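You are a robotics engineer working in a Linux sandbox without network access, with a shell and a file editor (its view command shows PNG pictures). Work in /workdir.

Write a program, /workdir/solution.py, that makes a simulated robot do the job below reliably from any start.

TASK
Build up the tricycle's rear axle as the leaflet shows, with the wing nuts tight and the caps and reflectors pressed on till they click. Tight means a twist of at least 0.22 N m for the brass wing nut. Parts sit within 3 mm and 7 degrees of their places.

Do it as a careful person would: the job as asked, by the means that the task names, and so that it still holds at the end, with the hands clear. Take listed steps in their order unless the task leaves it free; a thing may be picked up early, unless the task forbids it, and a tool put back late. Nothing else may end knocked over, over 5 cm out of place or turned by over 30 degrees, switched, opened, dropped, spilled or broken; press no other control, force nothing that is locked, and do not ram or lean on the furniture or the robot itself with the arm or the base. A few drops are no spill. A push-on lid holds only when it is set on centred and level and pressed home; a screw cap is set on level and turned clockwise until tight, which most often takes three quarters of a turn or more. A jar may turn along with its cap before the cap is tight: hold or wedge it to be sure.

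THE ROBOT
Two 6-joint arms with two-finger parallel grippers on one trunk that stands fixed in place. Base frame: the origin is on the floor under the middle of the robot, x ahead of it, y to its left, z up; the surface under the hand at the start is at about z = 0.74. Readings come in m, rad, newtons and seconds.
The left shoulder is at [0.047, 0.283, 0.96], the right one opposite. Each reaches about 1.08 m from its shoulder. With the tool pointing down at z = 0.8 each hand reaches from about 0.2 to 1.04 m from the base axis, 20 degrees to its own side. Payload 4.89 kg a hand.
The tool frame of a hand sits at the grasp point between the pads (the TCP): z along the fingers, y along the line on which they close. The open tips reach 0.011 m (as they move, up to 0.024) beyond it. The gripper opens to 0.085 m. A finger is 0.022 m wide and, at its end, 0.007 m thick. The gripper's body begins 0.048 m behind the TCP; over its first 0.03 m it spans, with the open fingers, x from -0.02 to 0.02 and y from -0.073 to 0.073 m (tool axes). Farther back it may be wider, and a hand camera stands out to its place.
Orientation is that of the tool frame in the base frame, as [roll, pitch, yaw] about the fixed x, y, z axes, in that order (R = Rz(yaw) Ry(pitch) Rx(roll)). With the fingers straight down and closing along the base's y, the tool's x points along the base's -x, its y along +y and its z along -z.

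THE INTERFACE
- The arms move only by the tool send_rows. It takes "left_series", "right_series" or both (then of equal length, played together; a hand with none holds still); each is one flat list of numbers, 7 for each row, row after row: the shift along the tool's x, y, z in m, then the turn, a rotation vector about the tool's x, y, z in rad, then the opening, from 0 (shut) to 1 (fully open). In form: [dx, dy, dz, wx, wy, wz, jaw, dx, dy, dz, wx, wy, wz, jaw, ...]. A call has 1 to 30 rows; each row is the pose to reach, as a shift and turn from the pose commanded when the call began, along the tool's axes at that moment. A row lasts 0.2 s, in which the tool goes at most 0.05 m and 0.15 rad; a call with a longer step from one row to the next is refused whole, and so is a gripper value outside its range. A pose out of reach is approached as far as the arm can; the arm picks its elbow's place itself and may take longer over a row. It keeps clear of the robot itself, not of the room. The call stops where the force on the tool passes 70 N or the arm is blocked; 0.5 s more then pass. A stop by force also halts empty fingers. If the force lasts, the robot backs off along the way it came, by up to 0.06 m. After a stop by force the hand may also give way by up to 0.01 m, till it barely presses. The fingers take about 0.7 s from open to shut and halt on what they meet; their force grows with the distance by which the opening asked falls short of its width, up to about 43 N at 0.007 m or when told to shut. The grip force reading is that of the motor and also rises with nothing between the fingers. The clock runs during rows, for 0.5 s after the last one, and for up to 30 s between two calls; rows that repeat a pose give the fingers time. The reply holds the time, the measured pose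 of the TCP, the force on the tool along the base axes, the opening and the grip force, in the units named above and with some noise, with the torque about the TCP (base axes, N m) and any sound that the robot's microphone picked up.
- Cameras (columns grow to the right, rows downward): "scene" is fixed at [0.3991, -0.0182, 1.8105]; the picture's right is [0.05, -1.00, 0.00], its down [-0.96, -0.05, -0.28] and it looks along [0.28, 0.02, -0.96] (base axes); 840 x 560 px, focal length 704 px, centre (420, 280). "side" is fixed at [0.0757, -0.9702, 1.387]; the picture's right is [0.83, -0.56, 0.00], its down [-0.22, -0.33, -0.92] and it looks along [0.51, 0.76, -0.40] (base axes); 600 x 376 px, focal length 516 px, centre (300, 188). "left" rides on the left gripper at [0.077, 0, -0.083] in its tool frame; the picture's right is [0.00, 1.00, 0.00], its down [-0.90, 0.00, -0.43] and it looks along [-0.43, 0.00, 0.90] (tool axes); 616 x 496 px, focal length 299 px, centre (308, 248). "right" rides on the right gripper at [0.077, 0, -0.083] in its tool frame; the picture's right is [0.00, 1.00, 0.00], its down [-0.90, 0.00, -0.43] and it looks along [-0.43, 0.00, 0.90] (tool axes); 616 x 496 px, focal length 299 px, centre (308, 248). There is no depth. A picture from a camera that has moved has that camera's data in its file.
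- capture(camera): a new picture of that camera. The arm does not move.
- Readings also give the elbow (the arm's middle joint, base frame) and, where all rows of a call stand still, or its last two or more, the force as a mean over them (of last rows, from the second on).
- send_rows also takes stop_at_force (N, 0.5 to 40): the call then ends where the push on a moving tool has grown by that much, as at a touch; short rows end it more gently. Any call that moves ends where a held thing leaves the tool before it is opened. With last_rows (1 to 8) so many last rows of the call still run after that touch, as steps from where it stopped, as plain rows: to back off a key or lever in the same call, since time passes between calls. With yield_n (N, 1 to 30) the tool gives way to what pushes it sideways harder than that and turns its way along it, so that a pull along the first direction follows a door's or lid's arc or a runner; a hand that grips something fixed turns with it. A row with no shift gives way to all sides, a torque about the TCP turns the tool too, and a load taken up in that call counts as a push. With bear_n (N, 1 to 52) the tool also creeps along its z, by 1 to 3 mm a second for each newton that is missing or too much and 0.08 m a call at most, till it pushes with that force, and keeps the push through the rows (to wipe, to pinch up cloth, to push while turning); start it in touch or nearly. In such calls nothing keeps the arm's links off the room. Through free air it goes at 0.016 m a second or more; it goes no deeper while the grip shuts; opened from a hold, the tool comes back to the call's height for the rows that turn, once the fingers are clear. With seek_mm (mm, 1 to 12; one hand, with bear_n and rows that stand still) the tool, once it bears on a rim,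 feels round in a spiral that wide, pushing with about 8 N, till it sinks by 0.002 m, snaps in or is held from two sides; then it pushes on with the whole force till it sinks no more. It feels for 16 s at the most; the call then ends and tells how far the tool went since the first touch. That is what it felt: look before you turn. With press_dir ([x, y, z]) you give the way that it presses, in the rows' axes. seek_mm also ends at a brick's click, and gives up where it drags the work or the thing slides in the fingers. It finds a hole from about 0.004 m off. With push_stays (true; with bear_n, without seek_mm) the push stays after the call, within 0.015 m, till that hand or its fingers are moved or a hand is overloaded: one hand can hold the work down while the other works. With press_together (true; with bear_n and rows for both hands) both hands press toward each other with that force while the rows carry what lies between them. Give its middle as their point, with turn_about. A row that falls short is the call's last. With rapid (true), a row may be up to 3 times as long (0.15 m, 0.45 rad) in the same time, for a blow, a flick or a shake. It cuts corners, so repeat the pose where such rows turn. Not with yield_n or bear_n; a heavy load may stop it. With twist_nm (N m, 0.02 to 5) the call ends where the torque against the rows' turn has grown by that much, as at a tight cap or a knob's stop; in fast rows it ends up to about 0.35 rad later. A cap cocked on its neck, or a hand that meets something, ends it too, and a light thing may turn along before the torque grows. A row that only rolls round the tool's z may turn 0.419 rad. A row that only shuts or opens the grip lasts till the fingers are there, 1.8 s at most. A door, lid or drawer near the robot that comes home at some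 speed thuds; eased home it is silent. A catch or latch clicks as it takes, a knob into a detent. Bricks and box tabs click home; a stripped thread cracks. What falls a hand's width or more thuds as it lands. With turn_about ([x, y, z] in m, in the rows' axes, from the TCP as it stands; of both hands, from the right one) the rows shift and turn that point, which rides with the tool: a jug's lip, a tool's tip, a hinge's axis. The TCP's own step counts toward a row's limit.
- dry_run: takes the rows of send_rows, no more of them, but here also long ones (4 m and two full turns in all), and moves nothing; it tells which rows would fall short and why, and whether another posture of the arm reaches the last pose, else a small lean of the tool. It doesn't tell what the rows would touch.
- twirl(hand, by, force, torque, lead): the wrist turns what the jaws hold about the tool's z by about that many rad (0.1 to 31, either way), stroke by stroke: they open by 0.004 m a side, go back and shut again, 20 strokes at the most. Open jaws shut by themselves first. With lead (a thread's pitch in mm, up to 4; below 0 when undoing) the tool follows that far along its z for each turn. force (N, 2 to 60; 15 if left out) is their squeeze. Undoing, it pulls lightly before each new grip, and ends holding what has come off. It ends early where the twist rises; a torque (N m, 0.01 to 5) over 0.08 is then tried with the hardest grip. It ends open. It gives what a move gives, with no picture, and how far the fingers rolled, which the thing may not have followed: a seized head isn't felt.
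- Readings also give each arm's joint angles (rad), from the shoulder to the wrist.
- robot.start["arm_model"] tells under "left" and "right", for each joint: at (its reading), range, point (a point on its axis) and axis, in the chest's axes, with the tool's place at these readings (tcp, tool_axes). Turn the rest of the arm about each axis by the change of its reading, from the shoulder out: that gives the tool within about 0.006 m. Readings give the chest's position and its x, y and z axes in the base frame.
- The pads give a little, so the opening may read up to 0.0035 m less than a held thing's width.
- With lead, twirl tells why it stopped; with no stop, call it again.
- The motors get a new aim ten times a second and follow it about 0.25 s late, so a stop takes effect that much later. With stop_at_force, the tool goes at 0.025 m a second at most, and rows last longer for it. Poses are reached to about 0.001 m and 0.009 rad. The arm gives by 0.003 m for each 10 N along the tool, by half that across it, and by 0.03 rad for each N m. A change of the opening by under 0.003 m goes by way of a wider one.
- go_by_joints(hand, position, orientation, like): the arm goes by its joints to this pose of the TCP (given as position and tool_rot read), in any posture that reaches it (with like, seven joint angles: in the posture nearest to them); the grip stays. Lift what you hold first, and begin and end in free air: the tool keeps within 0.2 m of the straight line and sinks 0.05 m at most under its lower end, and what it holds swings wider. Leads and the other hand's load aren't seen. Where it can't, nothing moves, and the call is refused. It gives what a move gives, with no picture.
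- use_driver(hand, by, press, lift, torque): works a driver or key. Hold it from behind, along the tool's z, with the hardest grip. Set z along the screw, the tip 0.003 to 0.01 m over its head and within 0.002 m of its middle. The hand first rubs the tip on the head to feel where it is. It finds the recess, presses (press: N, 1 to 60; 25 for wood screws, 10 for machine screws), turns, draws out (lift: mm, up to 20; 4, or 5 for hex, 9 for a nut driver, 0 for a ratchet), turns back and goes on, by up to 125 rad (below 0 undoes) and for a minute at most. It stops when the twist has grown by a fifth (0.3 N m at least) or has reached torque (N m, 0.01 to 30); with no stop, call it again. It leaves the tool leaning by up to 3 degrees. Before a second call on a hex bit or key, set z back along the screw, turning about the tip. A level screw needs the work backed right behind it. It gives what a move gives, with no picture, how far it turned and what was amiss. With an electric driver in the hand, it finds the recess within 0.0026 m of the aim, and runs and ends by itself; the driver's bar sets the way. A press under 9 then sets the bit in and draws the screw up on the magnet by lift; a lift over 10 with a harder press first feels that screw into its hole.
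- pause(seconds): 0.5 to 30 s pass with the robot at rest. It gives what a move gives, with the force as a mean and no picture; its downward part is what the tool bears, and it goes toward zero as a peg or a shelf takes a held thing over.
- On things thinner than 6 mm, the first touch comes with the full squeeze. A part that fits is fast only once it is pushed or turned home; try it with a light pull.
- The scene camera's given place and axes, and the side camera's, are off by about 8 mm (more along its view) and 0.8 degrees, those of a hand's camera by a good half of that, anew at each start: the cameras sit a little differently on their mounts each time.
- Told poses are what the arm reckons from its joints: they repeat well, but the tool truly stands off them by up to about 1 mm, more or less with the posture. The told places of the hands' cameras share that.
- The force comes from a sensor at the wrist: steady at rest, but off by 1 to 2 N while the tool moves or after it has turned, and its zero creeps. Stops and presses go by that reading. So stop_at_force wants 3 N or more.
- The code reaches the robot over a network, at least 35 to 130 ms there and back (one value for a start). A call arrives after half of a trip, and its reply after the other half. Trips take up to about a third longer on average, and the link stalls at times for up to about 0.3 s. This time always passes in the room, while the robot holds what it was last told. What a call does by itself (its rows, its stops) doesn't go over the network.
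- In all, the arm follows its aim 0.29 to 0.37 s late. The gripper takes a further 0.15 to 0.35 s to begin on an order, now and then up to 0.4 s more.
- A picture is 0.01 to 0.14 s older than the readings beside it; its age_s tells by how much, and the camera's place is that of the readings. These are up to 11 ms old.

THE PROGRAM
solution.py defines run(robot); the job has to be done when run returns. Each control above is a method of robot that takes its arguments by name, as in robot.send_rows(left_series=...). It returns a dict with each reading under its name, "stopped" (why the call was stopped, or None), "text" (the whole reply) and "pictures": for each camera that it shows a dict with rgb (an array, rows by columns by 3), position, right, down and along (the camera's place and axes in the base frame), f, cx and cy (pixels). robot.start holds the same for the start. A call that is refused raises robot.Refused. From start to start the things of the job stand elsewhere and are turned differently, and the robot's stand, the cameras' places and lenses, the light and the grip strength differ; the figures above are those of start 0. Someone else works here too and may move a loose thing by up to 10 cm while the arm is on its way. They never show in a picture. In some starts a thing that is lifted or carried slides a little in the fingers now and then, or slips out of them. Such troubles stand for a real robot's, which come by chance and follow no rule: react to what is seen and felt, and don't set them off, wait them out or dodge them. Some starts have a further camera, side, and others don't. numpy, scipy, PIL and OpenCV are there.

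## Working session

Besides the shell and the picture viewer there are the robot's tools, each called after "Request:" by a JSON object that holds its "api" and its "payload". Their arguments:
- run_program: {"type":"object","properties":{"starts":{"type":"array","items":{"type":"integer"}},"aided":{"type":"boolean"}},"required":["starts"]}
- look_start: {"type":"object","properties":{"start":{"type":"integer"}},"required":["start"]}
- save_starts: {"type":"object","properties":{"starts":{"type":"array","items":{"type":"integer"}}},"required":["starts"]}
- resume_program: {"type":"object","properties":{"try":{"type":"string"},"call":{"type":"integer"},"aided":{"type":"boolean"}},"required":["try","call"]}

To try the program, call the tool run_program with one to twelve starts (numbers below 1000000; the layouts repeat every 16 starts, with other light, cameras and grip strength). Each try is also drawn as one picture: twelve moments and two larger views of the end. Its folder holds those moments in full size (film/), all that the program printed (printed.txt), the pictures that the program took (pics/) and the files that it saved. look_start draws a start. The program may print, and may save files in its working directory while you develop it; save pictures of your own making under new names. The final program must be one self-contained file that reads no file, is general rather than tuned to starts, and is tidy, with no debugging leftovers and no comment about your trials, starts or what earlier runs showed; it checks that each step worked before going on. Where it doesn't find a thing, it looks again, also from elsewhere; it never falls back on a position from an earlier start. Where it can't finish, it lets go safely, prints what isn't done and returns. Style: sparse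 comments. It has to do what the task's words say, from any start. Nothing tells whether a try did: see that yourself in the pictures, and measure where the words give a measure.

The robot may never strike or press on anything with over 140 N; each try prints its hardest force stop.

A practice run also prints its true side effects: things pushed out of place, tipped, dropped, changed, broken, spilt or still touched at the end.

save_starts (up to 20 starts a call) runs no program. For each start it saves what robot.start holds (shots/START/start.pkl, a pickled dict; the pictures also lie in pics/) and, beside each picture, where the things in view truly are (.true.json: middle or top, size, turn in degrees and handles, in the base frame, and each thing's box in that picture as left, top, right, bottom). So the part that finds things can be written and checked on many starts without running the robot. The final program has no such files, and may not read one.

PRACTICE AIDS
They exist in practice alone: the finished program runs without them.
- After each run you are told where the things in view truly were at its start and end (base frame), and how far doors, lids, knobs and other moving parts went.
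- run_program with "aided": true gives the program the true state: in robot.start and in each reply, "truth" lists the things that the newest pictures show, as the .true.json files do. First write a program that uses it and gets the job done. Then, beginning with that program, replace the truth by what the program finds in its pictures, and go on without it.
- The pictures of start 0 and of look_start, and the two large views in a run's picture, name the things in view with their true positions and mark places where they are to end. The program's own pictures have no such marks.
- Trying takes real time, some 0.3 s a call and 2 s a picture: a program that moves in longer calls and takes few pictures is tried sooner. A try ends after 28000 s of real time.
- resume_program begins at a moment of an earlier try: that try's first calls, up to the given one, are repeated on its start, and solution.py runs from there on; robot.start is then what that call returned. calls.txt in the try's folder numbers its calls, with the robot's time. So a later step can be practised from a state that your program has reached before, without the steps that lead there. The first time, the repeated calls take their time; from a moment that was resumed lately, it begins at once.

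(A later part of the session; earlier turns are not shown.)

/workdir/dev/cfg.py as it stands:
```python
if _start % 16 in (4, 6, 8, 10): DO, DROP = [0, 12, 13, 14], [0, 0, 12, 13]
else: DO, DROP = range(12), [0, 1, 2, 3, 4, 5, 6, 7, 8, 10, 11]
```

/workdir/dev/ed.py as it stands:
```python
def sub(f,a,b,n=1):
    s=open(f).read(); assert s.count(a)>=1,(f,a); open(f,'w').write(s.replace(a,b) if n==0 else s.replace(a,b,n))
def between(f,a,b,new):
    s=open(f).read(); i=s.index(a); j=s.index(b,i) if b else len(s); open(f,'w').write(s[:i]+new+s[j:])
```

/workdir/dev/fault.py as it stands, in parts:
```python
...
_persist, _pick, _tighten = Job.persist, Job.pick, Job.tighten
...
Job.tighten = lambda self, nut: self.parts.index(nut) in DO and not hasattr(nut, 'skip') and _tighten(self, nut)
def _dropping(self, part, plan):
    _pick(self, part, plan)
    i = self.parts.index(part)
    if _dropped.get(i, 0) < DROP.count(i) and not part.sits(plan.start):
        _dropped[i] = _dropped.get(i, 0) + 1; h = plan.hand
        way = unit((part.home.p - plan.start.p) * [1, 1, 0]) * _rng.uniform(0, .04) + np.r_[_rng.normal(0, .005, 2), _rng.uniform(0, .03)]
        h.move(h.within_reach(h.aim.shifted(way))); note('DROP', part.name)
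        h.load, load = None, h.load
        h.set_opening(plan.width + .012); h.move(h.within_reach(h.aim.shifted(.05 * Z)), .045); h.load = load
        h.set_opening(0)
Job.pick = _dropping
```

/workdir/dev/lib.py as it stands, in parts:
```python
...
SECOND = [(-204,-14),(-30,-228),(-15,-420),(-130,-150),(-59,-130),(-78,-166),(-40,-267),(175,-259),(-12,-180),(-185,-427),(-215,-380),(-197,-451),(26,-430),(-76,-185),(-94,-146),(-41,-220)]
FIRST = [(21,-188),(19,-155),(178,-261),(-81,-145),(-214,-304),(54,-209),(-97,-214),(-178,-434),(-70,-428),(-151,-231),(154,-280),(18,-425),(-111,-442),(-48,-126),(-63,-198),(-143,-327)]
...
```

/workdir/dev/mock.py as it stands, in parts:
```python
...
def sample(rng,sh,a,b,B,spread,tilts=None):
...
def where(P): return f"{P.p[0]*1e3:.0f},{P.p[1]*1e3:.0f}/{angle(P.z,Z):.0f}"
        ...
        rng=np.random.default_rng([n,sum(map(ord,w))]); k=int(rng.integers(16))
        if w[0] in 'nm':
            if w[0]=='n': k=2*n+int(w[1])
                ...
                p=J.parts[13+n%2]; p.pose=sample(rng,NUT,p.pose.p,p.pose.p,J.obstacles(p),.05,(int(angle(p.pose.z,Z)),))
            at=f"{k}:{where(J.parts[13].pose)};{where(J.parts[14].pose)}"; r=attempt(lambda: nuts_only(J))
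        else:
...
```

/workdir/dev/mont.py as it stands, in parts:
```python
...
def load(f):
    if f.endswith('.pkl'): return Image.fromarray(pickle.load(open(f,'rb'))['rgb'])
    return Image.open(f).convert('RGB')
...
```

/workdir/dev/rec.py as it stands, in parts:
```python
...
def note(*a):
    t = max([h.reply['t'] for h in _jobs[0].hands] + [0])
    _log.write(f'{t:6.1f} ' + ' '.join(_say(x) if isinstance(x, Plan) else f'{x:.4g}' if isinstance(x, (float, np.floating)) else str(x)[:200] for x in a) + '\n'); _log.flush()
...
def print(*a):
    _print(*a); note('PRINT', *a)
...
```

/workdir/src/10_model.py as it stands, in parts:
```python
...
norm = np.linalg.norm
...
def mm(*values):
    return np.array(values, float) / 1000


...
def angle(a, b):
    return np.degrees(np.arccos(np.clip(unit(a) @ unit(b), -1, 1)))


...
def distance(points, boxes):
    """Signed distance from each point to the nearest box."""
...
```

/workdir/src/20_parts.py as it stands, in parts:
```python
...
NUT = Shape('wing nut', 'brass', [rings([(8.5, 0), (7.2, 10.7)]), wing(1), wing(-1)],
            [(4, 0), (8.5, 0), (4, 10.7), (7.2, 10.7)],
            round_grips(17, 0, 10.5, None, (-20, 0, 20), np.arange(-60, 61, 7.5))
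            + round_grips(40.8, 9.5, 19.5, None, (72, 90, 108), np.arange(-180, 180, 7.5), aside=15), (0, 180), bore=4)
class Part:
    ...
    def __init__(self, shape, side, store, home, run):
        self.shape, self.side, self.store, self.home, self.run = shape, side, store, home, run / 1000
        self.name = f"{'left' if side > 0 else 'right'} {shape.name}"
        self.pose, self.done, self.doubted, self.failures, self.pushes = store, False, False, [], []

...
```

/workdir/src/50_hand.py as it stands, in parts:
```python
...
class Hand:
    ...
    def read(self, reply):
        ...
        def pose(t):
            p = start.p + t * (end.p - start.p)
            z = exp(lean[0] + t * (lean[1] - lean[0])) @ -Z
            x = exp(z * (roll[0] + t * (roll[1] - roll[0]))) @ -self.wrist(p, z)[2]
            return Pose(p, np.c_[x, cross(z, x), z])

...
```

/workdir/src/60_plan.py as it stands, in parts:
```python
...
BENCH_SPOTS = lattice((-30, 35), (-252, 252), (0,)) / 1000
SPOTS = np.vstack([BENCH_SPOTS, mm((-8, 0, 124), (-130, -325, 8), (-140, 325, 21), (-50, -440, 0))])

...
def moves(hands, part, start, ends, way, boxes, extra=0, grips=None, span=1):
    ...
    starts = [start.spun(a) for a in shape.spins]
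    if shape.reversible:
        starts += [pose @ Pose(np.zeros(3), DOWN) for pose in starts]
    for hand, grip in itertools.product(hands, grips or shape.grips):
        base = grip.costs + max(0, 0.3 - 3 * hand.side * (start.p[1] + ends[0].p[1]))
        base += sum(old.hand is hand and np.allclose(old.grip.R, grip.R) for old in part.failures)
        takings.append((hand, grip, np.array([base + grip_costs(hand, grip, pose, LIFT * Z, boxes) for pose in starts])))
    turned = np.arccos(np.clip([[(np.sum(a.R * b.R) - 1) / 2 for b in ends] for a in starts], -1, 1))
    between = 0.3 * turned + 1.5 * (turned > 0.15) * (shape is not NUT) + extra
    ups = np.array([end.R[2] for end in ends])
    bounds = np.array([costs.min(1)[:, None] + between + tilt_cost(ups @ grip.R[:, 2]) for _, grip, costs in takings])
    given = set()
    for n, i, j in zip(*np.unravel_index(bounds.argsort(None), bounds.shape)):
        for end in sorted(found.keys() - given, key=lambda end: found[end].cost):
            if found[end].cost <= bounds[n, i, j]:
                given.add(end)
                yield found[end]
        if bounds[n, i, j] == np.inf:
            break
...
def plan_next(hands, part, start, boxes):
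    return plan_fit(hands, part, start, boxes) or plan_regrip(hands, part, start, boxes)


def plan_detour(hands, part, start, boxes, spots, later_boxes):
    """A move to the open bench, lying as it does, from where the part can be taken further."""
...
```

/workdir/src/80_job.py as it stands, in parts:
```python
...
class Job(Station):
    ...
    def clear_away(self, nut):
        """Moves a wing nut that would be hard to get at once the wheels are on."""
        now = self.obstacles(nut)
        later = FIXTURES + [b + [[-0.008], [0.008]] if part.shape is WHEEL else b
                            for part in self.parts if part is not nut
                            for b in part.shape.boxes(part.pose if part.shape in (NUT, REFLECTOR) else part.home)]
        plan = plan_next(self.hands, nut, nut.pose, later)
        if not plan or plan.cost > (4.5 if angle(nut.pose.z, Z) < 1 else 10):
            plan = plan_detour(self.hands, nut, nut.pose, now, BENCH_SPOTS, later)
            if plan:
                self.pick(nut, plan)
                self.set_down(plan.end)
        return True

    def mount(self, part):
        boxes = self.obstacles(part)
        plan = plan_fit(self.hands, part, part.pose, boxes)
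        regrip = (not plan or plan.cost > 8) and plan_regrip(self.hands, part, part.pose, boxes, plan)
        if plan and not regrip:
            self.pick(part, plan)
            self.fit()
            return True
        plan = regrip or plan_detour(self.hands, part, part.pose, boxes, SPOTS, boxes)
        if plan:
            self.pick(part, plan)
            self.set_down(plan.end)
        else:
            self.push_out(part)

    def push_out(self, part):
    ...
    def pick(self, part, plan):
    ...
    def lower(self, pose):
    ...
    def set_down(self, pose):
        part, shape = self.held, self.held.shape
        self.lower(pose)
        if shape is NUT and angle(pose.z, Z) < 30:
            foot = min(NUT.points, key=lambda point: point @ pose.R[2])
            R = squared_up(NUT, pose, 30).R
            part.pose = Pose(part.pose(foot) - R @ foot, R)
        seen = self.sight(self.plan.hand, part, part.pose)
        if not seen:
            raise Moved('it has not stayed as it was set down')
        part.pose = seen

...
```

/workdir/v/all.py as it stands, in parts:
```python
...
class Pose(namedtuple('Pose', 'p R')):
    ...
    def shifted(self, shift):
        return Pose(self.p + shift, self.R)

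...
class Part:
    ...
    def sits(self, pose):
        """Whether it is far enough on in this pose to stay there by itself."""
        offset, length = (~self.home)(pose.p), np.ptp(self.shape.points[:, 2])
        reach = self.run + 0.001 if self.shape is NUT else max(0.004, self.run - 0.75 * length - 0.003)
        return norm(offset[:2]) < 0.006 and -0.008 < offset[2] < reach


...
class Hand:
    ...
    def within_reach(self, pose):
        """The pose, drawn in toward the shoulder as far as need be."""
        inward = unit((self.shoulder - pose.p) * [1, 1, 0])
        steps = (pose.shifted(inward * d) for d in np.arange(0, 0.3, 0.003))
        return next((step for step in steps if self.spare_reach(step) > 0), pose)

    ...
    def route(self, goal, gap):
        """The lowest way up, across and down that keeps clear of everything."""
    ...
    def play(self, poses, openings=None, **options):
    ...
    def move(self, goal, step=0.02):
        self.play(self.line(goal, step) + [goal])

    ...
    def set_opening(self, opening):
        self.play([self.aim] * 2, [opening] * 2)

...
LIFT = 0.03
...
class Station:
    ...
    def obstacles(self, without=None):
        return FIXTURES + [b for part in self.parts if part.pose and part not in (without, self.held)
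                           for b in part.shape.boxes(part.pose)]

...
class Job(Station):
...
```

```bash
cd /workdir; cat dev/lib.py
```

```text
import glob, pickle, json, time, sys, os
for _f in sorted(glob.glob('/workdir/src/*.py')): exec(compile(open(_f).read(), _f, 'exec'))
note=lambda *a: None
np.set_printoptions(precision=2, suppress=True, linewidth=170)
def trueO(s):
    for t in json.load(open(f'/workdir/shots/{s%16}/pics/000_scene.true.json'))['things']:
        if 'reflector' in t['name']: return np.array([t['centre'][0]+.158,t['centre'][1]+.27,.74])
def show(T,cols,f='/workdir/v/a.png'):
    T=T+[T[0]*0]*(-len(T)%cols)
    cv2.imwrite(f,np.vstack([np.hstack(T[i:i+cols]) for i in range(0,len(T),cols)])[...,::-1])
def load_run(d):
    shots = pickle.load(open(d + '/shots.pkl', 'rb'))
    files = [f for f in sorted(glob.glob(d + '/pics/*.png')) if not os.path.basename(f).startswith('000') and ('left' in f or 'right' in f)]
    assert len(files) == len(shots), (len(files), len(shots))
    for s, f in zip(shots, files): s['file'] = f
    return shots
def picture(f):
    j = json.load(open(f[:-4] + '.json')); j['rgb'] = cv2.imread(f)[..., ::-1]
    return j
def view_of(s, frame=None, seat=None):
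    return View(picture(s['file']), s['frame'] if frame is None else frame, s['seat'] if seat is None else seat, s['gain'])
SECOND = [(-204,-14),(-30,-228),(-15,-420),(-130,-150),(-59,-130),(-78,-166),(-40,-267),(175,-259),(-12,-180),(-185,-427),(-215,-380),(-197,-451),(26,-430),(-76,-185),(-94,-146),(-41,-220)]
FIRST = [(21,-188),(19,-155),(178,-261),(-81,-145),(-214,-304),(54,-209),(-97,-214),(-178,-434),(-70,-428),(-151,-231),(154,-280),(18,-425),(-111,-442),(-48,-126),(-63,-198),(-143,-327)]
def crop(im,uv,r,out=200,interp=cv2.INTER_LINEAR):
    s=out/(2*r); return cv2.warpAffine(np.ascontiguousarray(im),np.array([[s,0,-(uv[0]-r)*s],[0,s,-(uv[1]-r)*s]]),(out,out),flags=interp)
_view_of=view_of
def view_of(s,frame=None,seat=None):
    v=_view_of(s,frame,seat); P=Pose(s['p'],s['R'])
    if frame is not None:
        P=~Pose(frame[:3],exp(Z*frame[3]))@Pose(s['frame'][:3],exp(Z*s['frame'][3]))@P
    v.no_finger=v.mask([f for pts in (PAD,np.vstack([PAD[PAD[:,2]<-0.012],KNUCKLE])) for f in np.split(P(fingers(pts,s['gap'])),2)],.001)
    return v
def overlay(v,shape,P,out=200,mask=False,grow=1.4):
    c=P(shape.middle); uv=v.project(c); r=grow*shape.radius*v.f/norm(c-v.o)
    im=v.raw
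    if mask:
        a,b=colour_map(v,shape.colour); im=np.dstack([a,a,1-b])*255
    t=crop(im.astype(np.uint8),uv,r,out)
    for piece in shape.pieces:
        h=cv2.convexHull((((v.project(P(piece))-uv+r)*out/(2*r))*16).astype(np.int32)); cv2.polylines(t,[h],True,(0,255,255) if not mask else (255,0,0),1,cv2.LINE_AA,4)
    return t
class Fake:
    def __init__(s,k): s.start=pickle.load(open(f'/workdir/shots/{k%16}/start.pkl','rb'))
def fake_hands(k,obst,O=None):
    r=Fake(k); return [Hand(r,r.start,n,s,np.r_[trueO(k) if O is None else O,0],obst) for n,s in (('left',1),('right',-1))]
def say(pl):
    if not pl: return 'NONE'
    a,b=pl.start@pl.grip,pl.end@pl.grip
    return f"{pl.cost:.1f} {pl.hand.name} w{pl.width*1e3:.0f} slant {np.degrees(np.arctan2(-pl.grip.R[2,0],-pl.grip.R[2,2])):.0f} off {(~pl.grip).p*1e3} z {a.z} {b.z if angle(a.z,b.z)>1 else ''} turn {np.degrees(norm(log(a.R.T@b.R))):.0f} spare {pl.hand.spare_reach(a)*1e3:.0f} {pl.hand.spare_reach(b)*1e3:.0f}"
def near_views(S,i,n,where='store',P=leaflet(),sep=18,cone=30):
    C=[]; tgt=getattr(P[i],where)
    for s in S:
        q=s['poses'][i]
        if q is None or norm(q[0]-tgt.p)>.001 or (s['part']==i and s['who'][2]=='fit' and where=='store'): continue
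        H=Pose(s['p'],s['R']); c=(~H)(tgt.p)-CAMERA
        if angle(c,np.array([-.2,0,1]))<cone: C.append((norm(c),s['n'],s,unit(H(CAMERA)-tgt.p)))
    used=[];out=[]
    for d,_,s,w in sorted(C):
        if len(used)<n and all(angle(w,u)>sep for u in used): used.append(w); out.append(s)
    return out
KEY={'spacer':'spacer','washer':'washer','wheel':'wheel','linch pin':'pin','cap':'cap','tread':'tread','wing nut':'nut','reflector':'reflector'}
def cases(name=''):
    """(run, part index, close-up shots, true centre, true tilt, all shots)"""
    P=leaflet(); out=[]
    for d in sorted(glob.glob('/workdir/runs/016_*')):
        k=int(d[-2:]); S=load_run(d); O=trueO(k)
        for i in sorted({s['part'] for s in S if s['who'][0]=='run' and s['part'] is not None}):
            if name not in P[i].shape.name: continue
            C=[s for s in S if s['who'][0]=='run' and s['part']==i]
            c=[(np.array(t['centre'])-O,t['tilt']) for s in C for t in s['truth'] if KEY[P[i].shape.name] in t['name']]
            c=[x for x in c if x[0][2]>-.01 and not any(j!=i and q.shape is P[i].shape and norm(q.store.p-x[0])<.013 for j,q in enumerate(P))]
            if c: out.append((k,i,C,*c[0],S))
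    return out
```

```bash
cd /workdir && cat > dev/nuts.py <<'E'
exec(open('/workdir/dev/lib.py').read())
N=pickle.load(open('/workdir/v/nuts.pkl','rb'))
for d in sorted(glob.glob('/workdir/runs/020_*')):
    k=int(d.split('start')[1])%16; S=pickle.load(open(d+'/shots.pkl','rb'))
    s=next(s for s in S if s['poses'][13] and s['poses'][14])
    for i in (0,1): N[k,i]=s['poses'][13+i]
pickle.dump(N,open('/workdir/v/nuts.pkl','wb'))
for k in range(16): print(k,[(N[k,i][0]*1e3).round().tolist()+[round(angle(N[k,i][1][:,2],Z))] if (k,i) in N else None for i in (0,1)], FIRST[k],SECOND[k])
E
python dev/nuts.py; python - <<'E'
exec(open('/workdir/dev/ed.py').read())
sub('/workdir/src/60_plan.py','(-140, 325, 21)','(-140, 325, 8)')
E
time python dev/mock.py 8 n1
```

```text
0 [[20.0, -188.0, 0.0, 0], [-204.0, -14.0, -0.0, 0]] (21, -188) (-204, -14)
1 [[19.0, -155.0, -0.0, 0], [-32.0, -229.0, 0.0, 0]] (19, -155) (-30, -228)
2 [[1.0, -426.0, 0.0, 0], [178.0, -261.0, 0.0, 0]] (178, -261) (-15, -420)
3 [[-33.0, -146.0, 0.0, 0], [-81.0, -144.0, 0.0, 0]] (-81, -145) (-130, -150)
4 [[-58.0, -128.0, 0.0, 0], [-204.0, -301.0, 13.0, 120]] (-214, -304) (-59, -130)
5 [[54.0, -209.0, 0.0, 0], [-76.0, -176.0, 0.0, 0]] (54, -209) (-78, -166)
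6 [[-32.0, -266.0, 0.0, 0], [-98.0, -223.0, 13.0, 120]] (-97, -214) (-40, -267)
7 [[175.0, -259.0, 0.0, 0], [-178.0, -434.0, -0.0, 0]] (-178, -434) (175, -259)
8 [[-18.0, -184.0, -0.0, 0], [-75.0, -418.0, 8.0, 90]] (-70, -428) (-12, -180)
9 [[-180.0, -428.0, -0.0, 0], [-150.0, -220.0, 8.0, 83]] (-151, -231) (-185, -427)
10 [[153.0, -280.0, -0.0, 0], [-204.0, -379.0, 13.0, 121]] (154, -280) (-215, -380)
11 [[-194.0, -457.0, 0.0, 0], [18.0, -425.0, -0.0, 0]] (18, -425) (-197, -451)
12 [[-112.0, -432.0, 13.0, 121], [40.0, -452.0, -0.0, 0]] (-111, -442) (26, -430)
13 [[-48.0, -125.0, 0.0, 0], [-48.0, -125.0, -0.0, 0]] (-48, -126) (-76, -185)
14 [[-63.0, -197.0, -1.0, 0], [-98.0, -143.0, -1.0, 0]] (-63, -198) (-94, -146)
15 [[-143.0, -326.0, 9.0, 0], [-41.0, -215.0, -0.0, 0]] (-143, -327) (-41, -220)
 n1#0 1:19,-155/0;-32,-229/0 r13(-30,252) | l3 r4
 n1#1 3:-33,-146/0;-81,-144/0 r2(-30,-252) l6(35,-252) | r3(-130,-325) l6 r1(-130,-325) l9 [64s]
 n1#2 5:54,-209/0;-76,-176/0 r1(35,-252) | r1(-30,-252) l4 r5
 n1#3 7:175,-259/0;-178,-434/0 | r2(35,-252) r5 r3
 n1#4 9:-180,-428/0;-150,-220/83 r6(-30,-252) | l5 r7(-130,-320) r4
 n1#5 11:-194,-457/0;18,-425/0 | r1(-130,-325) l4 r3
 n1#6 13:-48,-125/0;-48,-125/0 r8(-30,-252) l7(-30,252) | r4 l3
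 n1#7 15:-143,-326/0;-41,-215/0 r5(-30,-252) | r4 r3
n1 
real	2m16.914s
user	2m16.939s
sys	0m0.104s
```

```bash
cd /workdir && python - <<'E'
exec(open('/workdir/dev/ed.py').read())
f='/workdir/src/80_job.py'
between(f,"        plan = plan_next(self.hands, nut, nut.pose, later)","    def mount(",'''        plan = plan_next(self.hands, nut, nut.pose, later)
        if plan and plan.cost < (4.5 if angle(nut.pose.z, Z) < 1 else 10):
            return True
        detour = plan_detour(self.hands, nut, nut.pose, now, BENCH_SPOTS, later)
        if detour:
            self.pick(nut, detour)
            self.set_down(detour.end)
        elif not plan:
            self.push_out(nut)
        return bool(plan or detour)

''')
sub(f,"        self.lower(pose)\n        if shape is NUT","        self.lower(pose)\n        part.stops.append(pose.p)\n        if shape is NUT")
sub('/workdir/src/20_parts.py',"        self.pose, self.done, self.doubted, self.failures, self.pushes = store, False, False, [], []","        self.pose, self.done, self.doubted = store, False, False\n        self.failures, self.pushes, self.stops = [], [], []")
sub('/workdir/src/60_plan.py',"(shape is not NUT) + extra\n","(shape is not NUT) + extra\n    between += [2 * sum(norm(end.p - old) < 0.02 for old in part.stops) for end in ends]\n")
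f='/workdir/dev/mock.py'
sub(f,"if w[0] in 'nm':","if w[0] in 'nmr':")
sub(f,"            at=f\"{k}:{where(J.parts[13].pose)};","""            if w[0]=='r':
                for p in J.parts[13:15]: p.pose=None
                for p in J.parts[13:15]:
                    while 1:
                        c=mm(rng.uniform(-215,180),rng.uniform(-460,-110),0)
                        if distance(c+.02*Z,[b for b in J.obstacles(p) if b[1,2]>.0125])[0]>.02: break
                    p.pose=sample(rng,NUT,c,c,J.obstacles(p),.01)
            at=f\"{k}:{where(J.parts[13].pose)};""")
import pickle,numpy as np
N=pickle.load(open('v/nuts.pkl','rb'))
N[13,1]=(np.array([-.076,-.185,0]),N[5,0][1]); N[3,0]=(np.array([-.112,-.15,0]),N[5,0][1]@np.array([[1,0,0],[0,1,0],[0,0,1.]]))
pickle.dump(N,open('v/nuts.pkl','wb'))
E
export OMP_NUM_THREADS=1 OPENBLAS_NUM_THREADS=1
(timeout 570 python dev/mock.py 30 r > v/o0.txt 2>&1 &) ; timeout 570 python dev/mock.py 12 0 1 2 3 6 7 8 9 > v/o1.txt 2>&1; sleep 5; cat v/o0.txt v/o1.txt
```

```text
 r#5 6:-204,-373/0;108,-440/120 r6(-30,-252) P P P P P P P P FAIL:n_8_attempts
 r#11 0:-67,-229/0;130,-364/90 r4(-30,-252) FAIL:ot_get_at_it
 r#18 3:154,-251/120;29,-241/90 P FAIL:ot_get_at_it
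 r#26 8:125,-244/120;26,-231/0 r6(35,-252) P P P P P P P P FAIL:n_8_attempts
r r6>Pr14>|r4r10r3 |r4r5>r3 |l6r3 |r4r1>r4 r4>|r4r3 |r4r3 P|r4r5>r4 |l4r3 r13>|r4r10r3 Pr4>|r4r3 r6>|r4r5>r3 P|r1>r4r9r3 r8>|r4>r4r5>r3 P|r4r5>r3 |r1>l6r4>l9 |r4r5>r3 |r4r3 l12>|r4r3 |r4r5>r3 r4>|r4r4>r4 r6>|r4r4 r6>r7>|l5r5>r3 |r4r3 PPPPPP|l4r4 |r3r3 r13>|l6r9l3
 0#7 13:56,-85/90 FAIL:ot_get_at_it
0 r8 Pr3 Pr4 Pr3 r8 r6 r7 r8 r2>r4 r5>r3 Pr4
1 l6 l9 l3 l8 Pl6 Pl3 l8 l5 l3>l3 l3>l3 l7 Pl4
2 l2 l8>l6 l8>l6 l9>l6 l2 l7>l6 l8>l6 l8>l6 l1 l8>l6 l3 Pl8>l6
3 r8>r6 r8>r6 r1>r0 r0 r3>r0 Pr8>r6 r3 r8>r6 r2 r1 r1 r9>r6
 6#5 10:-53,135/0 l10(-157,130) !s_no_clear_way l6
 6#10 6:-8,93/90 FAIL:ot_get_at_it
6 l4 l8>l6 l8>l6 l8>l6 l8>l6 l5 l8>l6 l7>l6 l3>l1 l8>l6
 7#5 3:78,-117/90 FAIL:ot_get_at_it
7 r11>r6 r9>r6 r2 r8>r6 r2 r10>r6 r8>r6 r3>r1 r9>r6 r3 r8>r6
 8#3 7:-39,-208/90 P P P P P P P P FAIL:n_8_attempts
 8#7 2:55,-126/90 FAIL:ot_get_at_it
8 r13>r3 PPr13>r3 Pr14>r3 Pr15 r13>r3 r13>r3 r15 r13>r4 r14 Pr14
 9#0 8:-85,137/90 P P P P P P P P FAIL:n_8_attempts
 9#1 3:-2,126/90 FAIL:ot_get_at_it
 9#2 8:-45,96/90 P FAIL:ot_get_at_it
 9#3 5:-44,-133/90 FAIL:ot_get_at_it
 9#4 3:17,140/90 FAIL:ot_get_at_it
 9#5 11:-15,107/90 FAIL:ot_get_at_it
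 9#6 14:-41,-31/90 FAIL:ot_get_at_it
```

```bash
cd /workdir && python - <<'E'
exec(open('/workdir/dev/ed.py').read())
between('/workdir/dev/fault.py',"def _dropping(",None,'''def _dropping(self, part, plan):
    _pick(self, part, plan)
    i = self.parts.index(part)
    if _dropped.get(i, 0) < DROP.count(i) and not part.sits(plan.start):
        _dropped[i] = _dropped.get(i, 0) + 1; h = plan.hand
        goal = plan.end @ plan.grip
        poses = h.route(h.within_reach(goal.shifted(part.home.z * (part.run + .014) if part.sits(plan.end) else LIFT * Z)), h.gap)
        k = int(_rng.integers(0, min(10, len(poses) - 5))); poses = poses[:k + 5]
        h.load, load = None, h.load
        h.play(poses, [0] * k + [plan.width + .014] * 5); note('DROP', part.name, h.pose.p * 1e3)
        h.move(h.within_reach(h.aim.shifted(.04 * Z)), .045); h.load = load
        h.set_opening(0)
Job.pick = _dropping
''')
open('/workdir/dev/cfg.py','w').write('''if _start % 4 == 0: DO, DROP = [12, 13, 14, 15, 16], [12, 13, 15, 16]
elif _start % 4 == 1: DO, DROP = range(12), [0, 2, 4, 7, 8, 11]
elif _start % 4 == 2: DO, DROP = range(12), [1, 3, 5, 6, 9, 10]
else: DO, DROP = range(12), [2, 4, 5, 8, 9, 10]
''')
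E
cat src/*.py > v/all.py; python dev/undef.py v/all.py | grep -v "undefined note"; cat src/*.py dev/rec.py dev/fault.py dev/cfg.py > solution.py; python -c "import ast;ast.parse(open('solution.py').read())"
```

```text
unknown attrs {'Refused', 'capture', 'send_rows', '_replace', 'x', 'stop'}
unused {'__matmul__', '__invert__', '__init__', '__call__'}
```

Request:
{"api": "run_program", "payload": {"starts": [128,129,130,131,140,141,142,143], "aided": true}}

```text
start 128: the program ran to its end; ended at 658 s after 306 calls; force stops 0; side effects: none; picture: runs/021_start128/film.png
truly, at the start (base frame, m): axle spacer middle [0.643, 0.08, 0.757], turned 0.0 degrees; axle washer middle [0.643, 0.13, 0.763], turned 0.0 degrees; axle washer middle [0.643, 0.17, 0.763], turned 0.0 degrees; repainted wheel middle [0.85, 0.39, 0.82], turned 0.0 degrees; linch pin middle [0.7, -0.235, 0.772], turned -90.0 degrees; axle spacer middle [0.643, 0.0, 0.757], turned 0.0 degrees; axle washer middle [0.643, -0.05, 0.763], turned 0.0 degrees; axle washer middle [0.643, -0.09, 0.763], turned 0.0 degrees; repainted wheel middle [0.85, -0.31, 0.82], turned 0.0 degrees; linch pin middle [0.7, -0.335, 0.772], turned -90.0 degrees; rubber tread middle [0.66, 0.365, 0.764], turned -90.0 degrees; axle cap middle [0.643, 0.22, 0.762], turned 0.0 degrees; tail reflector middle [0.642, -0.23, 0.761], turned -90.0 degrees; brass wing nut middle [0.821, -0.148, 0.751], turned 147.0 degrees; axle cap middle [0.643, -0.14, 0.762], turned 0.0 degrees; tail reflector middle [0.642, -0.34, 0.761], turned -90.0 degrees
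truly, at the end (base frame, m): axle spacer middle [0.643, 0.08, 0.757], turned 0.0 degrees; axle washer middle [0.643, 0.13, 0.763], turned 0.0 degrees; axle washer middle [0.643, 0.17, 0.763], turned 0.0 degrees; repainted wheel middle [0.85, 0.39, 0.82], turned 0.0 degrees; linch pin middle [0.7, -0.235, 0.772], turned -90.0 degrees; axle spacer middle [0.643, 0.0, 0.757], turned 0.0 degrees; axle washer middle [0.643, -0.05, 0.763], turned 0.0 degrees; axle washer middle [0.643, -0.09, 0.763], turned 0.0 degrees; repainted wheel middle [0.85, -0.31, 0.82], turned 0.0 degrees; linch pin middle [0.7, -0.335, 0.772], turned -90.0 degrees; rubber tread middle [0.797, 0.04, 0.861], turned -90.0 degrees; axle cap middle [0.656, 0.196, 0.76], turned 21.0 degrees; tail reflector middle [0.735, 0.088, 0.842], turned 90.0 degrees; brass wing nut middle [0.797, 0.098, 0.875], turned -127.0 degrees; axle cap middle [0.643, -0.14, 0.762], turned 0.0 degrees; tail reflector middle [0.735, -0.008, 0.842], turned -90.0 degrees
left tread: the part has slipped in the left hand
left wing nut: the part has slipped in the right hand
right reflector: the part has slipped in the right hand
left reflector: the part has slipped in the right hand
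left reflector: it has not stayed in its place
The rear axle is built up.

start 129: the program ran to its end; ended at 928 s after 450 calls; force stops 0; side effects: none; picture: runs/021_start129/film.png
truly, at the start (base frame, m): axle spacer middle [0.643, 0.03, 0.757], turned 0.0 degrees; axle washer middle [0.643, 0.08, 0.763], turned 0.0 degrees; axle washer middle [0.643, 0.12, 0.763], turned 0.0 degrees; repainted wheel middle [0.85, 0.34, 0.82], turned 0.0 degrees; linch pin middle [0.7, -0.285, 0.772], turned -90.0 degrees; axle spacer middle [0.643, -0.05, 0.757], turned 0.0 degrees; axle washer middle [0.643, -0.1, 0.763], turned 0.0 degrees; axle washer middle [0.643, -0.14, 0.763], turned 0.0 degrees; repainted wheel middle [0.85, -0.36, 0.82], turned 0.0 degrees; linch pin middle [0.7, -0.385, 0.772], turned -90.0 degrees; rubber tread middle [0.66, 0.315, 0.764], turned -90.0 degrees; axle cap middle [0.643, 0.17, 0.762], turned 0.0 degrees; tail reflector middle [0.642, -0.28, 0.761], turned -90.0 degrees; brass wing nut middle [0.819, -0.165, 0.751], turned -175.0 degrees; axle cap middle [0.643, -0.19, 0.762], turned 0.0 degrees; tail reflector middle [0.642, -0.39, 0.761], turned -90.0 degrees
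truly, at the end (base frame, m): axle spacer middle [0.797, 0.087, 0.84], turned 0.0 degrees; axle washer middle [0.797, 0.1, 0.84], turned 0.0 degrees; axle washer middle [0.797, 0.141, 0.84], turned 0.0 degrees; repainted wheel middle [0.797, 0.12, 0.84], turned 0.0 degrees; linch pin middle [0.796, 0.148, 0.846], turned -90.0 degrees; axle spacer middle [0.797, -0.107, 0.84], turned 180.0 degrees; axle washer middle [0.797, -0.12, 0.84], turned 0.0 degrees; axle washer middle [0.797, -0.161, 0.84], turned -1.0 degrees; repainted wheel middle [0.797, -0.14, 0.839], turned 0.0 degrees; linch pin middle [0.796, -0.168, 0.846], turned -102.0 degrees; rubber tread middle [0.66, 0.315, 0.764], turned -90.0 degrees; axle cap middle [0.797, 0.163, 0.84], turned 0.0 degrees; tail reflector middle [0.642, -0.28, 0.761], turned -90.0 degrees; brass wing nut middle [0.768, 0.243, 0.751], turned 95.0 degrees; axle cap middle [0.797, -0.183, 0.84], turned 180.0 degrees; tail reflector middle [0.642, -0.39, 0.761], turned -90.0 degrees
right spacer: the part has slipped in the right hand
left washer: the part has slipped in the left hand
right wheel: the part has slipped in the right hand
right washer: the part has slipped in the right hand
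right washer: the part has slipped in the right hand
right linch pin: the part has slipped in the right hand
right cap: the part has slipped in the right hand
The rear axle is built up.

start 130: the program ran to its end; ended at 1097 s after 488 calls; force stops 0; side effects: none; picture: runs/021_start130/film.png
truly, at the start (base frame, m): axle spacer middle [0.643, 0.08, 0.757], turned 0.0 degrees; axle washer middle [0.643, 0.13, 0.763], turned 0.0 degrees; axle washer middle [0.643, 0.17, 0.763], turned 0.0 degrees; repainted wheel middle [0.85, 0.39, 0.82], turned 0.0 degrees; linch pin middle [0.7, -0.235, 0.772], turned -90.0 degrees; axle spacer middle [0.643, 0.0, 0.757], turned 0.0 degrees; axle washer middle [0.643, -0.05, 0.763], turned 0.0 degrees; axle washer middle [0.643, -0.09, 0.763], turned 0.0 degrees; repainted wheel middle [0.85, -0.31, 0.82], turned 0.0 degrees; linch pin middle [0.7, -0.335, 0.772], turned -90.0 degrees; rubber tread middle [0.66, 0.365, 0.764], turned -90.0 degrees; axle cap middle [0.643, 0.22, 0.762], turned 0.0 degrees; tail reflector middle [0.642, -0.23, 0.761], turned -90.0 degrees; brass wing nut middle [0.978, -0.221, 0.751], turned 31.0 degrees; axle cap middle [0.643, -0.14, 0.762], turned 0.0 degrees; tail reflector middle [0.642, -0.34, 0.761], turned -90.0 degrees
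truly, at the end (base frame, m): axle spacer middle [0.797, 0.137, 0.84], turned 180.0 degrees; axle washer middle [0.797, 0.15, 0.84], turned 0.0 degrees; axle washer middle [0.797, 0.191, 0.84], turned 0.0 degrees; repainted wheel middle [0.797, 0.171, 0.84], turned 0.0 degrees; linch pin middle [0.798, 0.198, 0.846], turned -150.0 degrees; axle spacer middle [0.797, -0.057, 0.84], turned 0.0 degrees; axle washer middle [0.797, -0.07, 0.84], turned -180.0 degrees; axle washer middle [0.797, -0.111, 0.84], turned 0.0 degrees; repainted wheel middle [0.797, -0.09, 0.84], turned 0.0 degrees; linch pin middle [0.798, -0.118, 0.846], turned -90.0 degrees; rubber tread middle [0.66, 0.365, 0.764], turned -90.0 degrees; axle cap middle [0.797, 0.213, 0.84], turned 180.0 degrees; tail reflector middle [0.642, -0.23, 0.761], turned -90.0 degrees; brass wing nut middle [0.978, -0.221, 0.751], turned 31.0 degrees; axle cap middle [0.797, -0.133, 0.84], turned 0.0 degrees; tail reflector middle [0.642, -0.34, 0.761], turned -90.0 degrees
left spacer: the part has slipped in the left hand
left spacer: it is not where it was
left spacer: the fingers have missed it
right washer: the part has slipped in the right hand
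right washer: the fingers have missed it
left wheel: the part has slipped in the left hand
left washer: the part has slipped in the left hand
left linch pin: the part has slipped in the left hand
left linch pin: it is not where it was
left cap: the part has slipped in the left hand
The rear axle is built up.

start 131: the program ran to its end; ended at 900 s after 399 calls; force stops 0; side effects: none; picture: runs/021_start131/film.png
truly, at the start (base frame, m): axle spacer middle [0.743, 0.18, 0.757], turned 0.0 degrees; axle washer middle [0.743, 0.23, 0.763], turned 0.0 degrees; axle washer middle [0.743, 0.27, 0.763], turned 0.0 degrees; repainted wheel middle [0.95, 0.49, 0.82], turned 0.0 degrees; linch pin middle [0.8, -0.135, 0.772], turned -90.0 degrees; axle spacer middle [0.743, 0.1, 0.757], turned 0.0 degrees; axle washer middle [0.743, 0.05, 0.763], turned 0.0 degrees; axle washer middle [0.743, 0.01, 0.763], turned 0.0 degrees; repainted wheel middle [0.95, -0.21, 0.82], turned 0.0 degrees; linch pin middle [0.8, -0.235, 0.772], turned -90.0 degrees; rubber tread middle [0.76, 0.465, 0.764], turned -90.0 degrees; axle cap middle [0.743, 0.319, 0.762], turned 0.0 degrees; tail reflector middle [0.742, -0.13, 0.761], turned -90.0 degrees; brass wing nut middle [0.819, -0.005, 0.751], turned -106.0 degrees; axle cap middle [0.743, -0.04, 0.762], turned 0.0 degrees; tail reflector middle [0.742, -0.24, 0.761], turned -90.0 degrees
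truly, at the end (base frame, m): axle spacer middle [0.897, 0.237, 0.84], turned 0.0 degrees; axle washer middle [0.897, 0.25, 0.84], turned 180.0 degrees; axle washer middle [0.897, 0.29, 0.84], turned 0.0 degrees; repainted wheel middle [0.897, 0.27, 0.839], turned 0.0 degrees; linch pin middle [0.896, 0.297, 0.846], turned -111.0 degrees; axle spacer middle [0.897, 0.043, 0.84], turned 0.0 degrees; axle washer middle [0.897, 0.029, 0.84], turned 0.0 degrees; axle washer middle [0.897, -0.011, 0.84], turned 0.0 degrees; repainted wheel middle [0.897, 0.009, 0.839], turned 180.0 degrees; linch pin middle [0.87, -0.126, 0.744], turned -178.0 degrees; rubber tread middle [0.76, 0.465, 0.764], turned -90.0 degrees; axle cap middle [0.897, 0.313, 0.84], turned 0.0 degrees; tail reflector middle [0.742, -0.13, 0.761], turned -90.0 degrees; brass wing nut middle [0.892, -0.086, 0.751], turned 132.0 degrees; axle cap middle [0.897, -0.033, 0.84], turned 0.0 degrees; tail reflector middle [0.742, -0.24, 0.761], turned -90.0 degrees
left washer: the part has slipped in the left hand
left washer: the part has slipped in the left hand
right wheel: the part has slipped in the right hand
left wheel: the part has slipped in the left hand
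right linch pin: the part has slipped in the right hand
FAILED right linch pin the right linch pin lies where the fingers cannot get at it
left linch pin: the part has slipped in the left hand
left cap: the part has slipped in the left hand
The rear axle is built up.

start 140: the program ran to its end; ended at 1090 s after 456 calls; force stops 0; side effects: none; picture: runs/021_start140/film.png
truly, at the start (base frame, m): axle spacer middle [0.643, 0.08, 0.757], turned 0.0 degrees; axle washer middle [0.643, 0.13, 0.763], turned 0.0 degrees; axle washer middle [0.643, 0.17, 0.763], turned 0.0 degrees; repainted wheel middle [0.85, 0.39, 0.82], turned 0.0 degrees; linch pin middle [0.7, -0.235, 0.772], turned -90.0 degrees; axle spacer middle [0.643, 0.0, 0.757], turned 0.0 degrees; axle washer middle [0.643, -0.05, 0.763], turned 0.0 degrees; axle washer middle [0.643, -0.09, 0.763], turned 0.0 degrees; repainted wheel middle [0.85, -0.31, 0.82], turned 0.0 degrees; linch pin middle [0.7, -0.335, 0.772], turned -90.0 degrees; rubber tread middle [0.66, 0.365, 0.764], turned -90.0 degrees; axle cap middle [0.643, 0.219, 0.762], turned 0.0 degrees; tail reflector middle [0.642, -0.23, 0.761], turned -90.0 degrees; brass wing nut middle [0.688, -0.402, 0.747], turned 3.0 degrees; axle cap middle [0.643, -0.14, 0.762], turned 0.0 degrees; tail reflector middle [0.642, -0.34, 0.761], turned -90.0 degrees
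truly, at the end (base frame, m): axle spacer middle [0.643, 0.08, 0.757], turned 0.0 degrees; axle washer middle [0.643, 0.13, 0.763], turned 0.0 degrees; axle washer middle [0.643, 0.17, 0.763], turned 0.0 degrees; repainted wheel middle [0.85, 0.39, 0.82], turned 0.0 degrees; linch pin middle [0.7, -0.235, 0.772], turned -90.0 degrees; axle spacer middle [0.643, 0.0, 0.757], turned 0.0 degrees; axle washer middle [0.643, -0.05, 0.763], turned 0.0 degrees; axle washer middle [0.643, -0.09, 0.763], turned 0.0 degrees; repainted wheel middle [0.85, -0.31, 0.82], turned 0.0 degrees; linch pin middle [0.7, -0.335, 0.772], turned -90.0 degrees; rubber tread middle [0.797, 0.041, 0.861], turned -90.0 degrees; axle cap middle [0.643, 0.219, 0.762], turned 0.0 degrees; tail reflector middle [0.735, 0.088, 0.842], turned 90.0 degrees; brass wing nut middle [0.797, -0.018, 0.875], turned -93.0 degrees; axle cap middle [0.643, -0.14, 0.762], turned 0.0 degrees; tail reflector middle [0.735, -0.008, 0.842], turned -90.0 degrees
left tread: the part has slipped in the left hand
left wing nut: the part has slipped in the right hand
right reflector: the part has slipped in the right hand
right reflector: it is not where it was
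left reflector: the part has slipped in the right hand
The rear axle is built up.

start 141: the program ran to its end; ended at 1344 s after 584 calls; force stops 0; side effects: none; picture: runs/021_start141/film.png
truly, at the start (base frame, m): axle spacer middle [0.643, 0.08, 0.757], turned 0.0 degrees; axle washer middle [0.643, 0.13, 0.763], turned 0.0 degrees; axle washer middle [0.643, 0.17, 0.763], turned 0.0 degrees; repainted wheel middle [0.85, 0.39, 0.82], turned 0.0 degrees; linch pin middle [0.7, -0.235, 0.772], turned -90.0 degrees; axle spacer middle [0.643, 0.0, 0.757], turned 0.0 degrees; axle washer middle [0.643, -0.05, 0.763], turned 0.0 degrees; axle washer middle [0.643, -0.09, 0.763], turned 0.0 degrees; repainted wheel middle [0.85, -0.31, 0.82], turned 0.0 degrees; linch pin middle [0.7, -0.335, 0.772], turned -90.0 degrees; rubber tread middle [0.66, 0.365, 0.764], turned -90.0 degrees; axle cap middle [0.643, 0.219, 0.762], turned 0.0 degrees; tail reflector middle [0.642, -0.23, 0.761], turned -90.0 degrees; brass wing nut middle [0.752, -0.086, 0.751], turned 81.0 degrees; axle cap middle [0.643, -0.14, 0.762], turned 0.0 degrees; tail reflector middle [0.642, -0.34, 0.761], turned -90.0 degrees
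truly, at the end (base frame, m): axle spacer middle [0.797, 0.137, 0.84], turned 0.0 degrees; axle washer middle [0.797, 0.15, 0.84], turned 0.0 degrees; axle washer middle [0.797, 0.19, 0.84], turned 0.0 degrees; repainted wheel middle [0.797, 0.17, 0.839], turned 0.0 degrees; linch pin middle [0.796, 0.197, 0.846], turned 176.0 degrees; axle spacer middle [0.797, -0.057, 0.84], turned 0.0 degrees; axle washer middle [0.797, -0.071, 0.84], turned 0.0 degrees; axle washer middle [0.797, -0.112, 0.84], turned -180.0 degrees; repainted wheel middle [0.797, -0.091, 0.84], turned -180.0 degrees; linch pin middle [0.798, -0.118, 0.846], turned -121.0 degrees; rubber tread middle [0.66, 0.365, 0.764], turned -90.0 degrees; axle cap middle [0.797, 0.213, 0.84], turned 0.0 degrees; tail reflector middle [0.642, -0.23, 0.761], turned -90.0 degrees; brass wing nut middle [0.743, -0.197, 0.751], turned 8.0 degrees; axle cap middle [0.797, -0.133, 0.84], turned 180.0 degrees; tail reflector middle [0.642, -0.34, 0.761], turned -90.0 degrees
right spacer: the part has slipped in the right hand
left washer: the part has slipped in the left hand
right wheel: the part has slipped in the right hand
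right washer: the part has slipped in the right hand
right linch pin: the part has slipped in the right hand
left linch pin: the part has slipped in the left hand
left linch pin: it is not where it was
right cap: the part has slipped in the right hand
The rear axle is built up.

start 142: the program ran to its end; ended at 1353 s after 615 calls; force stops 0; side effects: none; picture: runs/021_start142/film.png
truly, at the start (base frame, m): axle spacer middle [0.693, 0.13, 0.757], turned 0.0 degrees; axle washer middle [0.693, 0.18, 0.763], turned 0.0 degrees; axle washer middle [0.693, 0.22, 0.763], turned 0.0 degrees; repainted wheel middle [0.9, 0.44, 0.82], turned 0.0 degrees; linch pin middle [0.75, -0.185, 0.772], turned -90.0 degrees; axle spacer middle [0.693, 0.05, 0.757], turned 0.0 degrees; axle washer middle [0.693, 0.0, 0.763], turned 0.0 degrees; axle washer middle [0.693, -0.04, 0.763], turned 0.0 degrees; repainted wheel middle [0.9, -0.26, 0.82], turned 0.0 degrees; linch pin middle [0.75, -0.285, 0.772], turned -90.0 degrees; rubber tread middle [0.71, 0.415, 0.764], turned -90.0 degrees; axle cap middle [0.693, 0.269, 0.762], turned 0.0 degrees; tail reflector middle [0.692, -0.18, 0.761], turned -90.0 degrees; brass wing nut middle [0.787, -0.108, 0.751], turned -7.0 degrees; axle cap middle [0.693, -0.09, 0.762], turned 0.0 degrees; tail reflector middle [0.692, -0.29, 0.761], turned -90.0 degrees
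truly, at the end (base frame, m): axle spacer middle [0.847, 0.187, 0.84], turned 0.0 degrees; axle washer middle [0.847, 0.2, 0.84], turned 0.0 degrees; axle washer middle [0.847, 0.238, 0.84], turned 1.0 degrees; repainted wheel middle [0.829, 0.446, 0.772], turned 42.0 degrees; linch pin middle [0.848, 0.248, 0.846], turned -111.0 degrees; axle spacer middle [0.847, -0.007, 0.84], turned 0.0 degrees; axle washer middle [0.847, -0.021, 0.84], turned 0.0 degrees; axle washer middle [0.847, -0.062, 0.84], turned 0.0 degrees; repainted wheel middle [0.847, -0.041, 0.84], turned 0.0 degrees; linch pin middle [0.847, -0.068, 0.846], turned -90.0 degrees; rubber tread middle [0.71, 0.415, 0.764], turned -90.0 degrees; axle cap middle [0.847, 0.263, 0.84], turned 180.0 degrees; tail reflector middle [0.692, -0.18, 0.761], turned -90.0 degrees; brass wing nut middle [0.787, -0.108, 0.751], turned -7.0 degrees; axle cap middle [0.847, -0.083, 0.84], turned 0.0 degrees; tail reflector middle [0.692, -0.29, 0.761], turned -90.0 degrees
left spacer: the part has slipped in the left hand
right washer: the part has slipped in the right hand
right wheel: the part has slipped in the right hand
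left wheel: the part has slipped in the left hand
left wheel: it does not slide home
left wheel: it is not where it was
left wheel: the part has slipped in the left hand
left wheel: the part has slipped in the left hand
left wheel: it does not slide home
left wheel: it does not slide home
left wheel: it does not slide home
FAILED left wheel the left wheel has not gone on in 8 attempts
left washer: the part has slipped in the left hand
right washer: the part has slipped in the right hand
left linch pin: the part has slipped in the left hand
left cap: the part has slipped in the left hand
left cap: the left arm has fallen short
The rear axle is built up.

start 143: the program ran to its end; ended at 999 s after 447 calls; force stops 0; side effects: none; picture: runs/021_start143/film.png
truly, at the start (base frame, m): axle spacer middle [0.643, 0.08, 0.757], turned 0.0 degrees; axle washer middle [0.643, 0.13, 0.763], turned 0.0 degrees; axle washer middle [0.643, 0.17, 0.763], turned 0.0 degrees; repainted wheel middle [0.85, 0.39, 0.82], turned 0.0 degrees; linch pin middle [0.7, -0.235, 0.772], turned -90.0 degrees; axle spacer middle [0.643, 0.0, 0.757], turned 0.0 degrees; axle washer middle [0.643, -0.05, 0.763], turned 0.0 degrees; axle washer middle [0.643, -0.09, 0.763], turned 0.0 degrees; repainted wheel middle [0.85, -0.31, 0.82], turned 0.0 degrees; linch pin middle [0.7, -0.335, 0.772], turned -90.0 degrees; rubber tread middle [0.66, 0.365, 0.764], turned -90.0 degrees; axle cap middle [0.643, 0.219, 0.762], turned 0.0 degrees; tail reflector middle [0.642, -0.23, 0.761], turned -90.0 degrees; brass wing nut middle [0.657, -0.287, 0.76], turned 85.0 degrees; axle cap middle [0.643, -0.14, 0.762], turned 0.0 degrees; tail reflector middle [0.642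, -0.34, 0.761], turned -90.0 degrees
truly, at the end (base frame, m): axle spacer middle [0.797, 0.137, 0.84], turned 0.0 degrees; axle washer middle [0.797, 0.15, 0.84], turned 0.0 degrees; axle washer middle [0.797, 0.19, 0.84], turned 0.0 degrees; repainted wheel middle [0.797, 0.17, 0.839], turned 0.0 degrees; linch pin middle [0.798, 0.198, 0.846], turned -98.0 degrees; axle spacer middle [0.797, -0.057, 0.84], turned 0.0 degrees; axle washer middle [0.797, -0.071, 0.84], turned 0.0 degrees; axle washer middle [0.797, -0.111, 0.84], turned 0.0 degrees; repainted wheel middle [0.797, -0.091, 0.84], turned 0.0 degrees; linch pin middle [0.796, -0.118, 0.846], turned -48.0 degrees; rubber tread middle [0.66, 0.365, 0.764], turned -90.0 degrees; axle cap middle [0.797, 0.213, 0.84], turned 0.0 degrees; tail reflector middle [0.642, -0.23, 0.761], turned -90.0 degrees; brass wing nut middle [0.657, -0.287, 0.76], turned 85.0 degrees; axle cap middle [0.797, -0.133, 0.84], turned 0.0 degrees; tail reflector middle [0.642, -0.34, 0.761], turned -90.0 degrees
left washer: the part has slipped in the left hand
right wheel: the part has slipped in the right hand
right wheel: the right hand has no clear way
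left wheel: the part has slipped in the left hand
right linch pin: the part has slipped in the right hand
left linch pin: the part has slipped in the left hand
left cap: the part has slipped in the left hand
The rear axle is built up.
```

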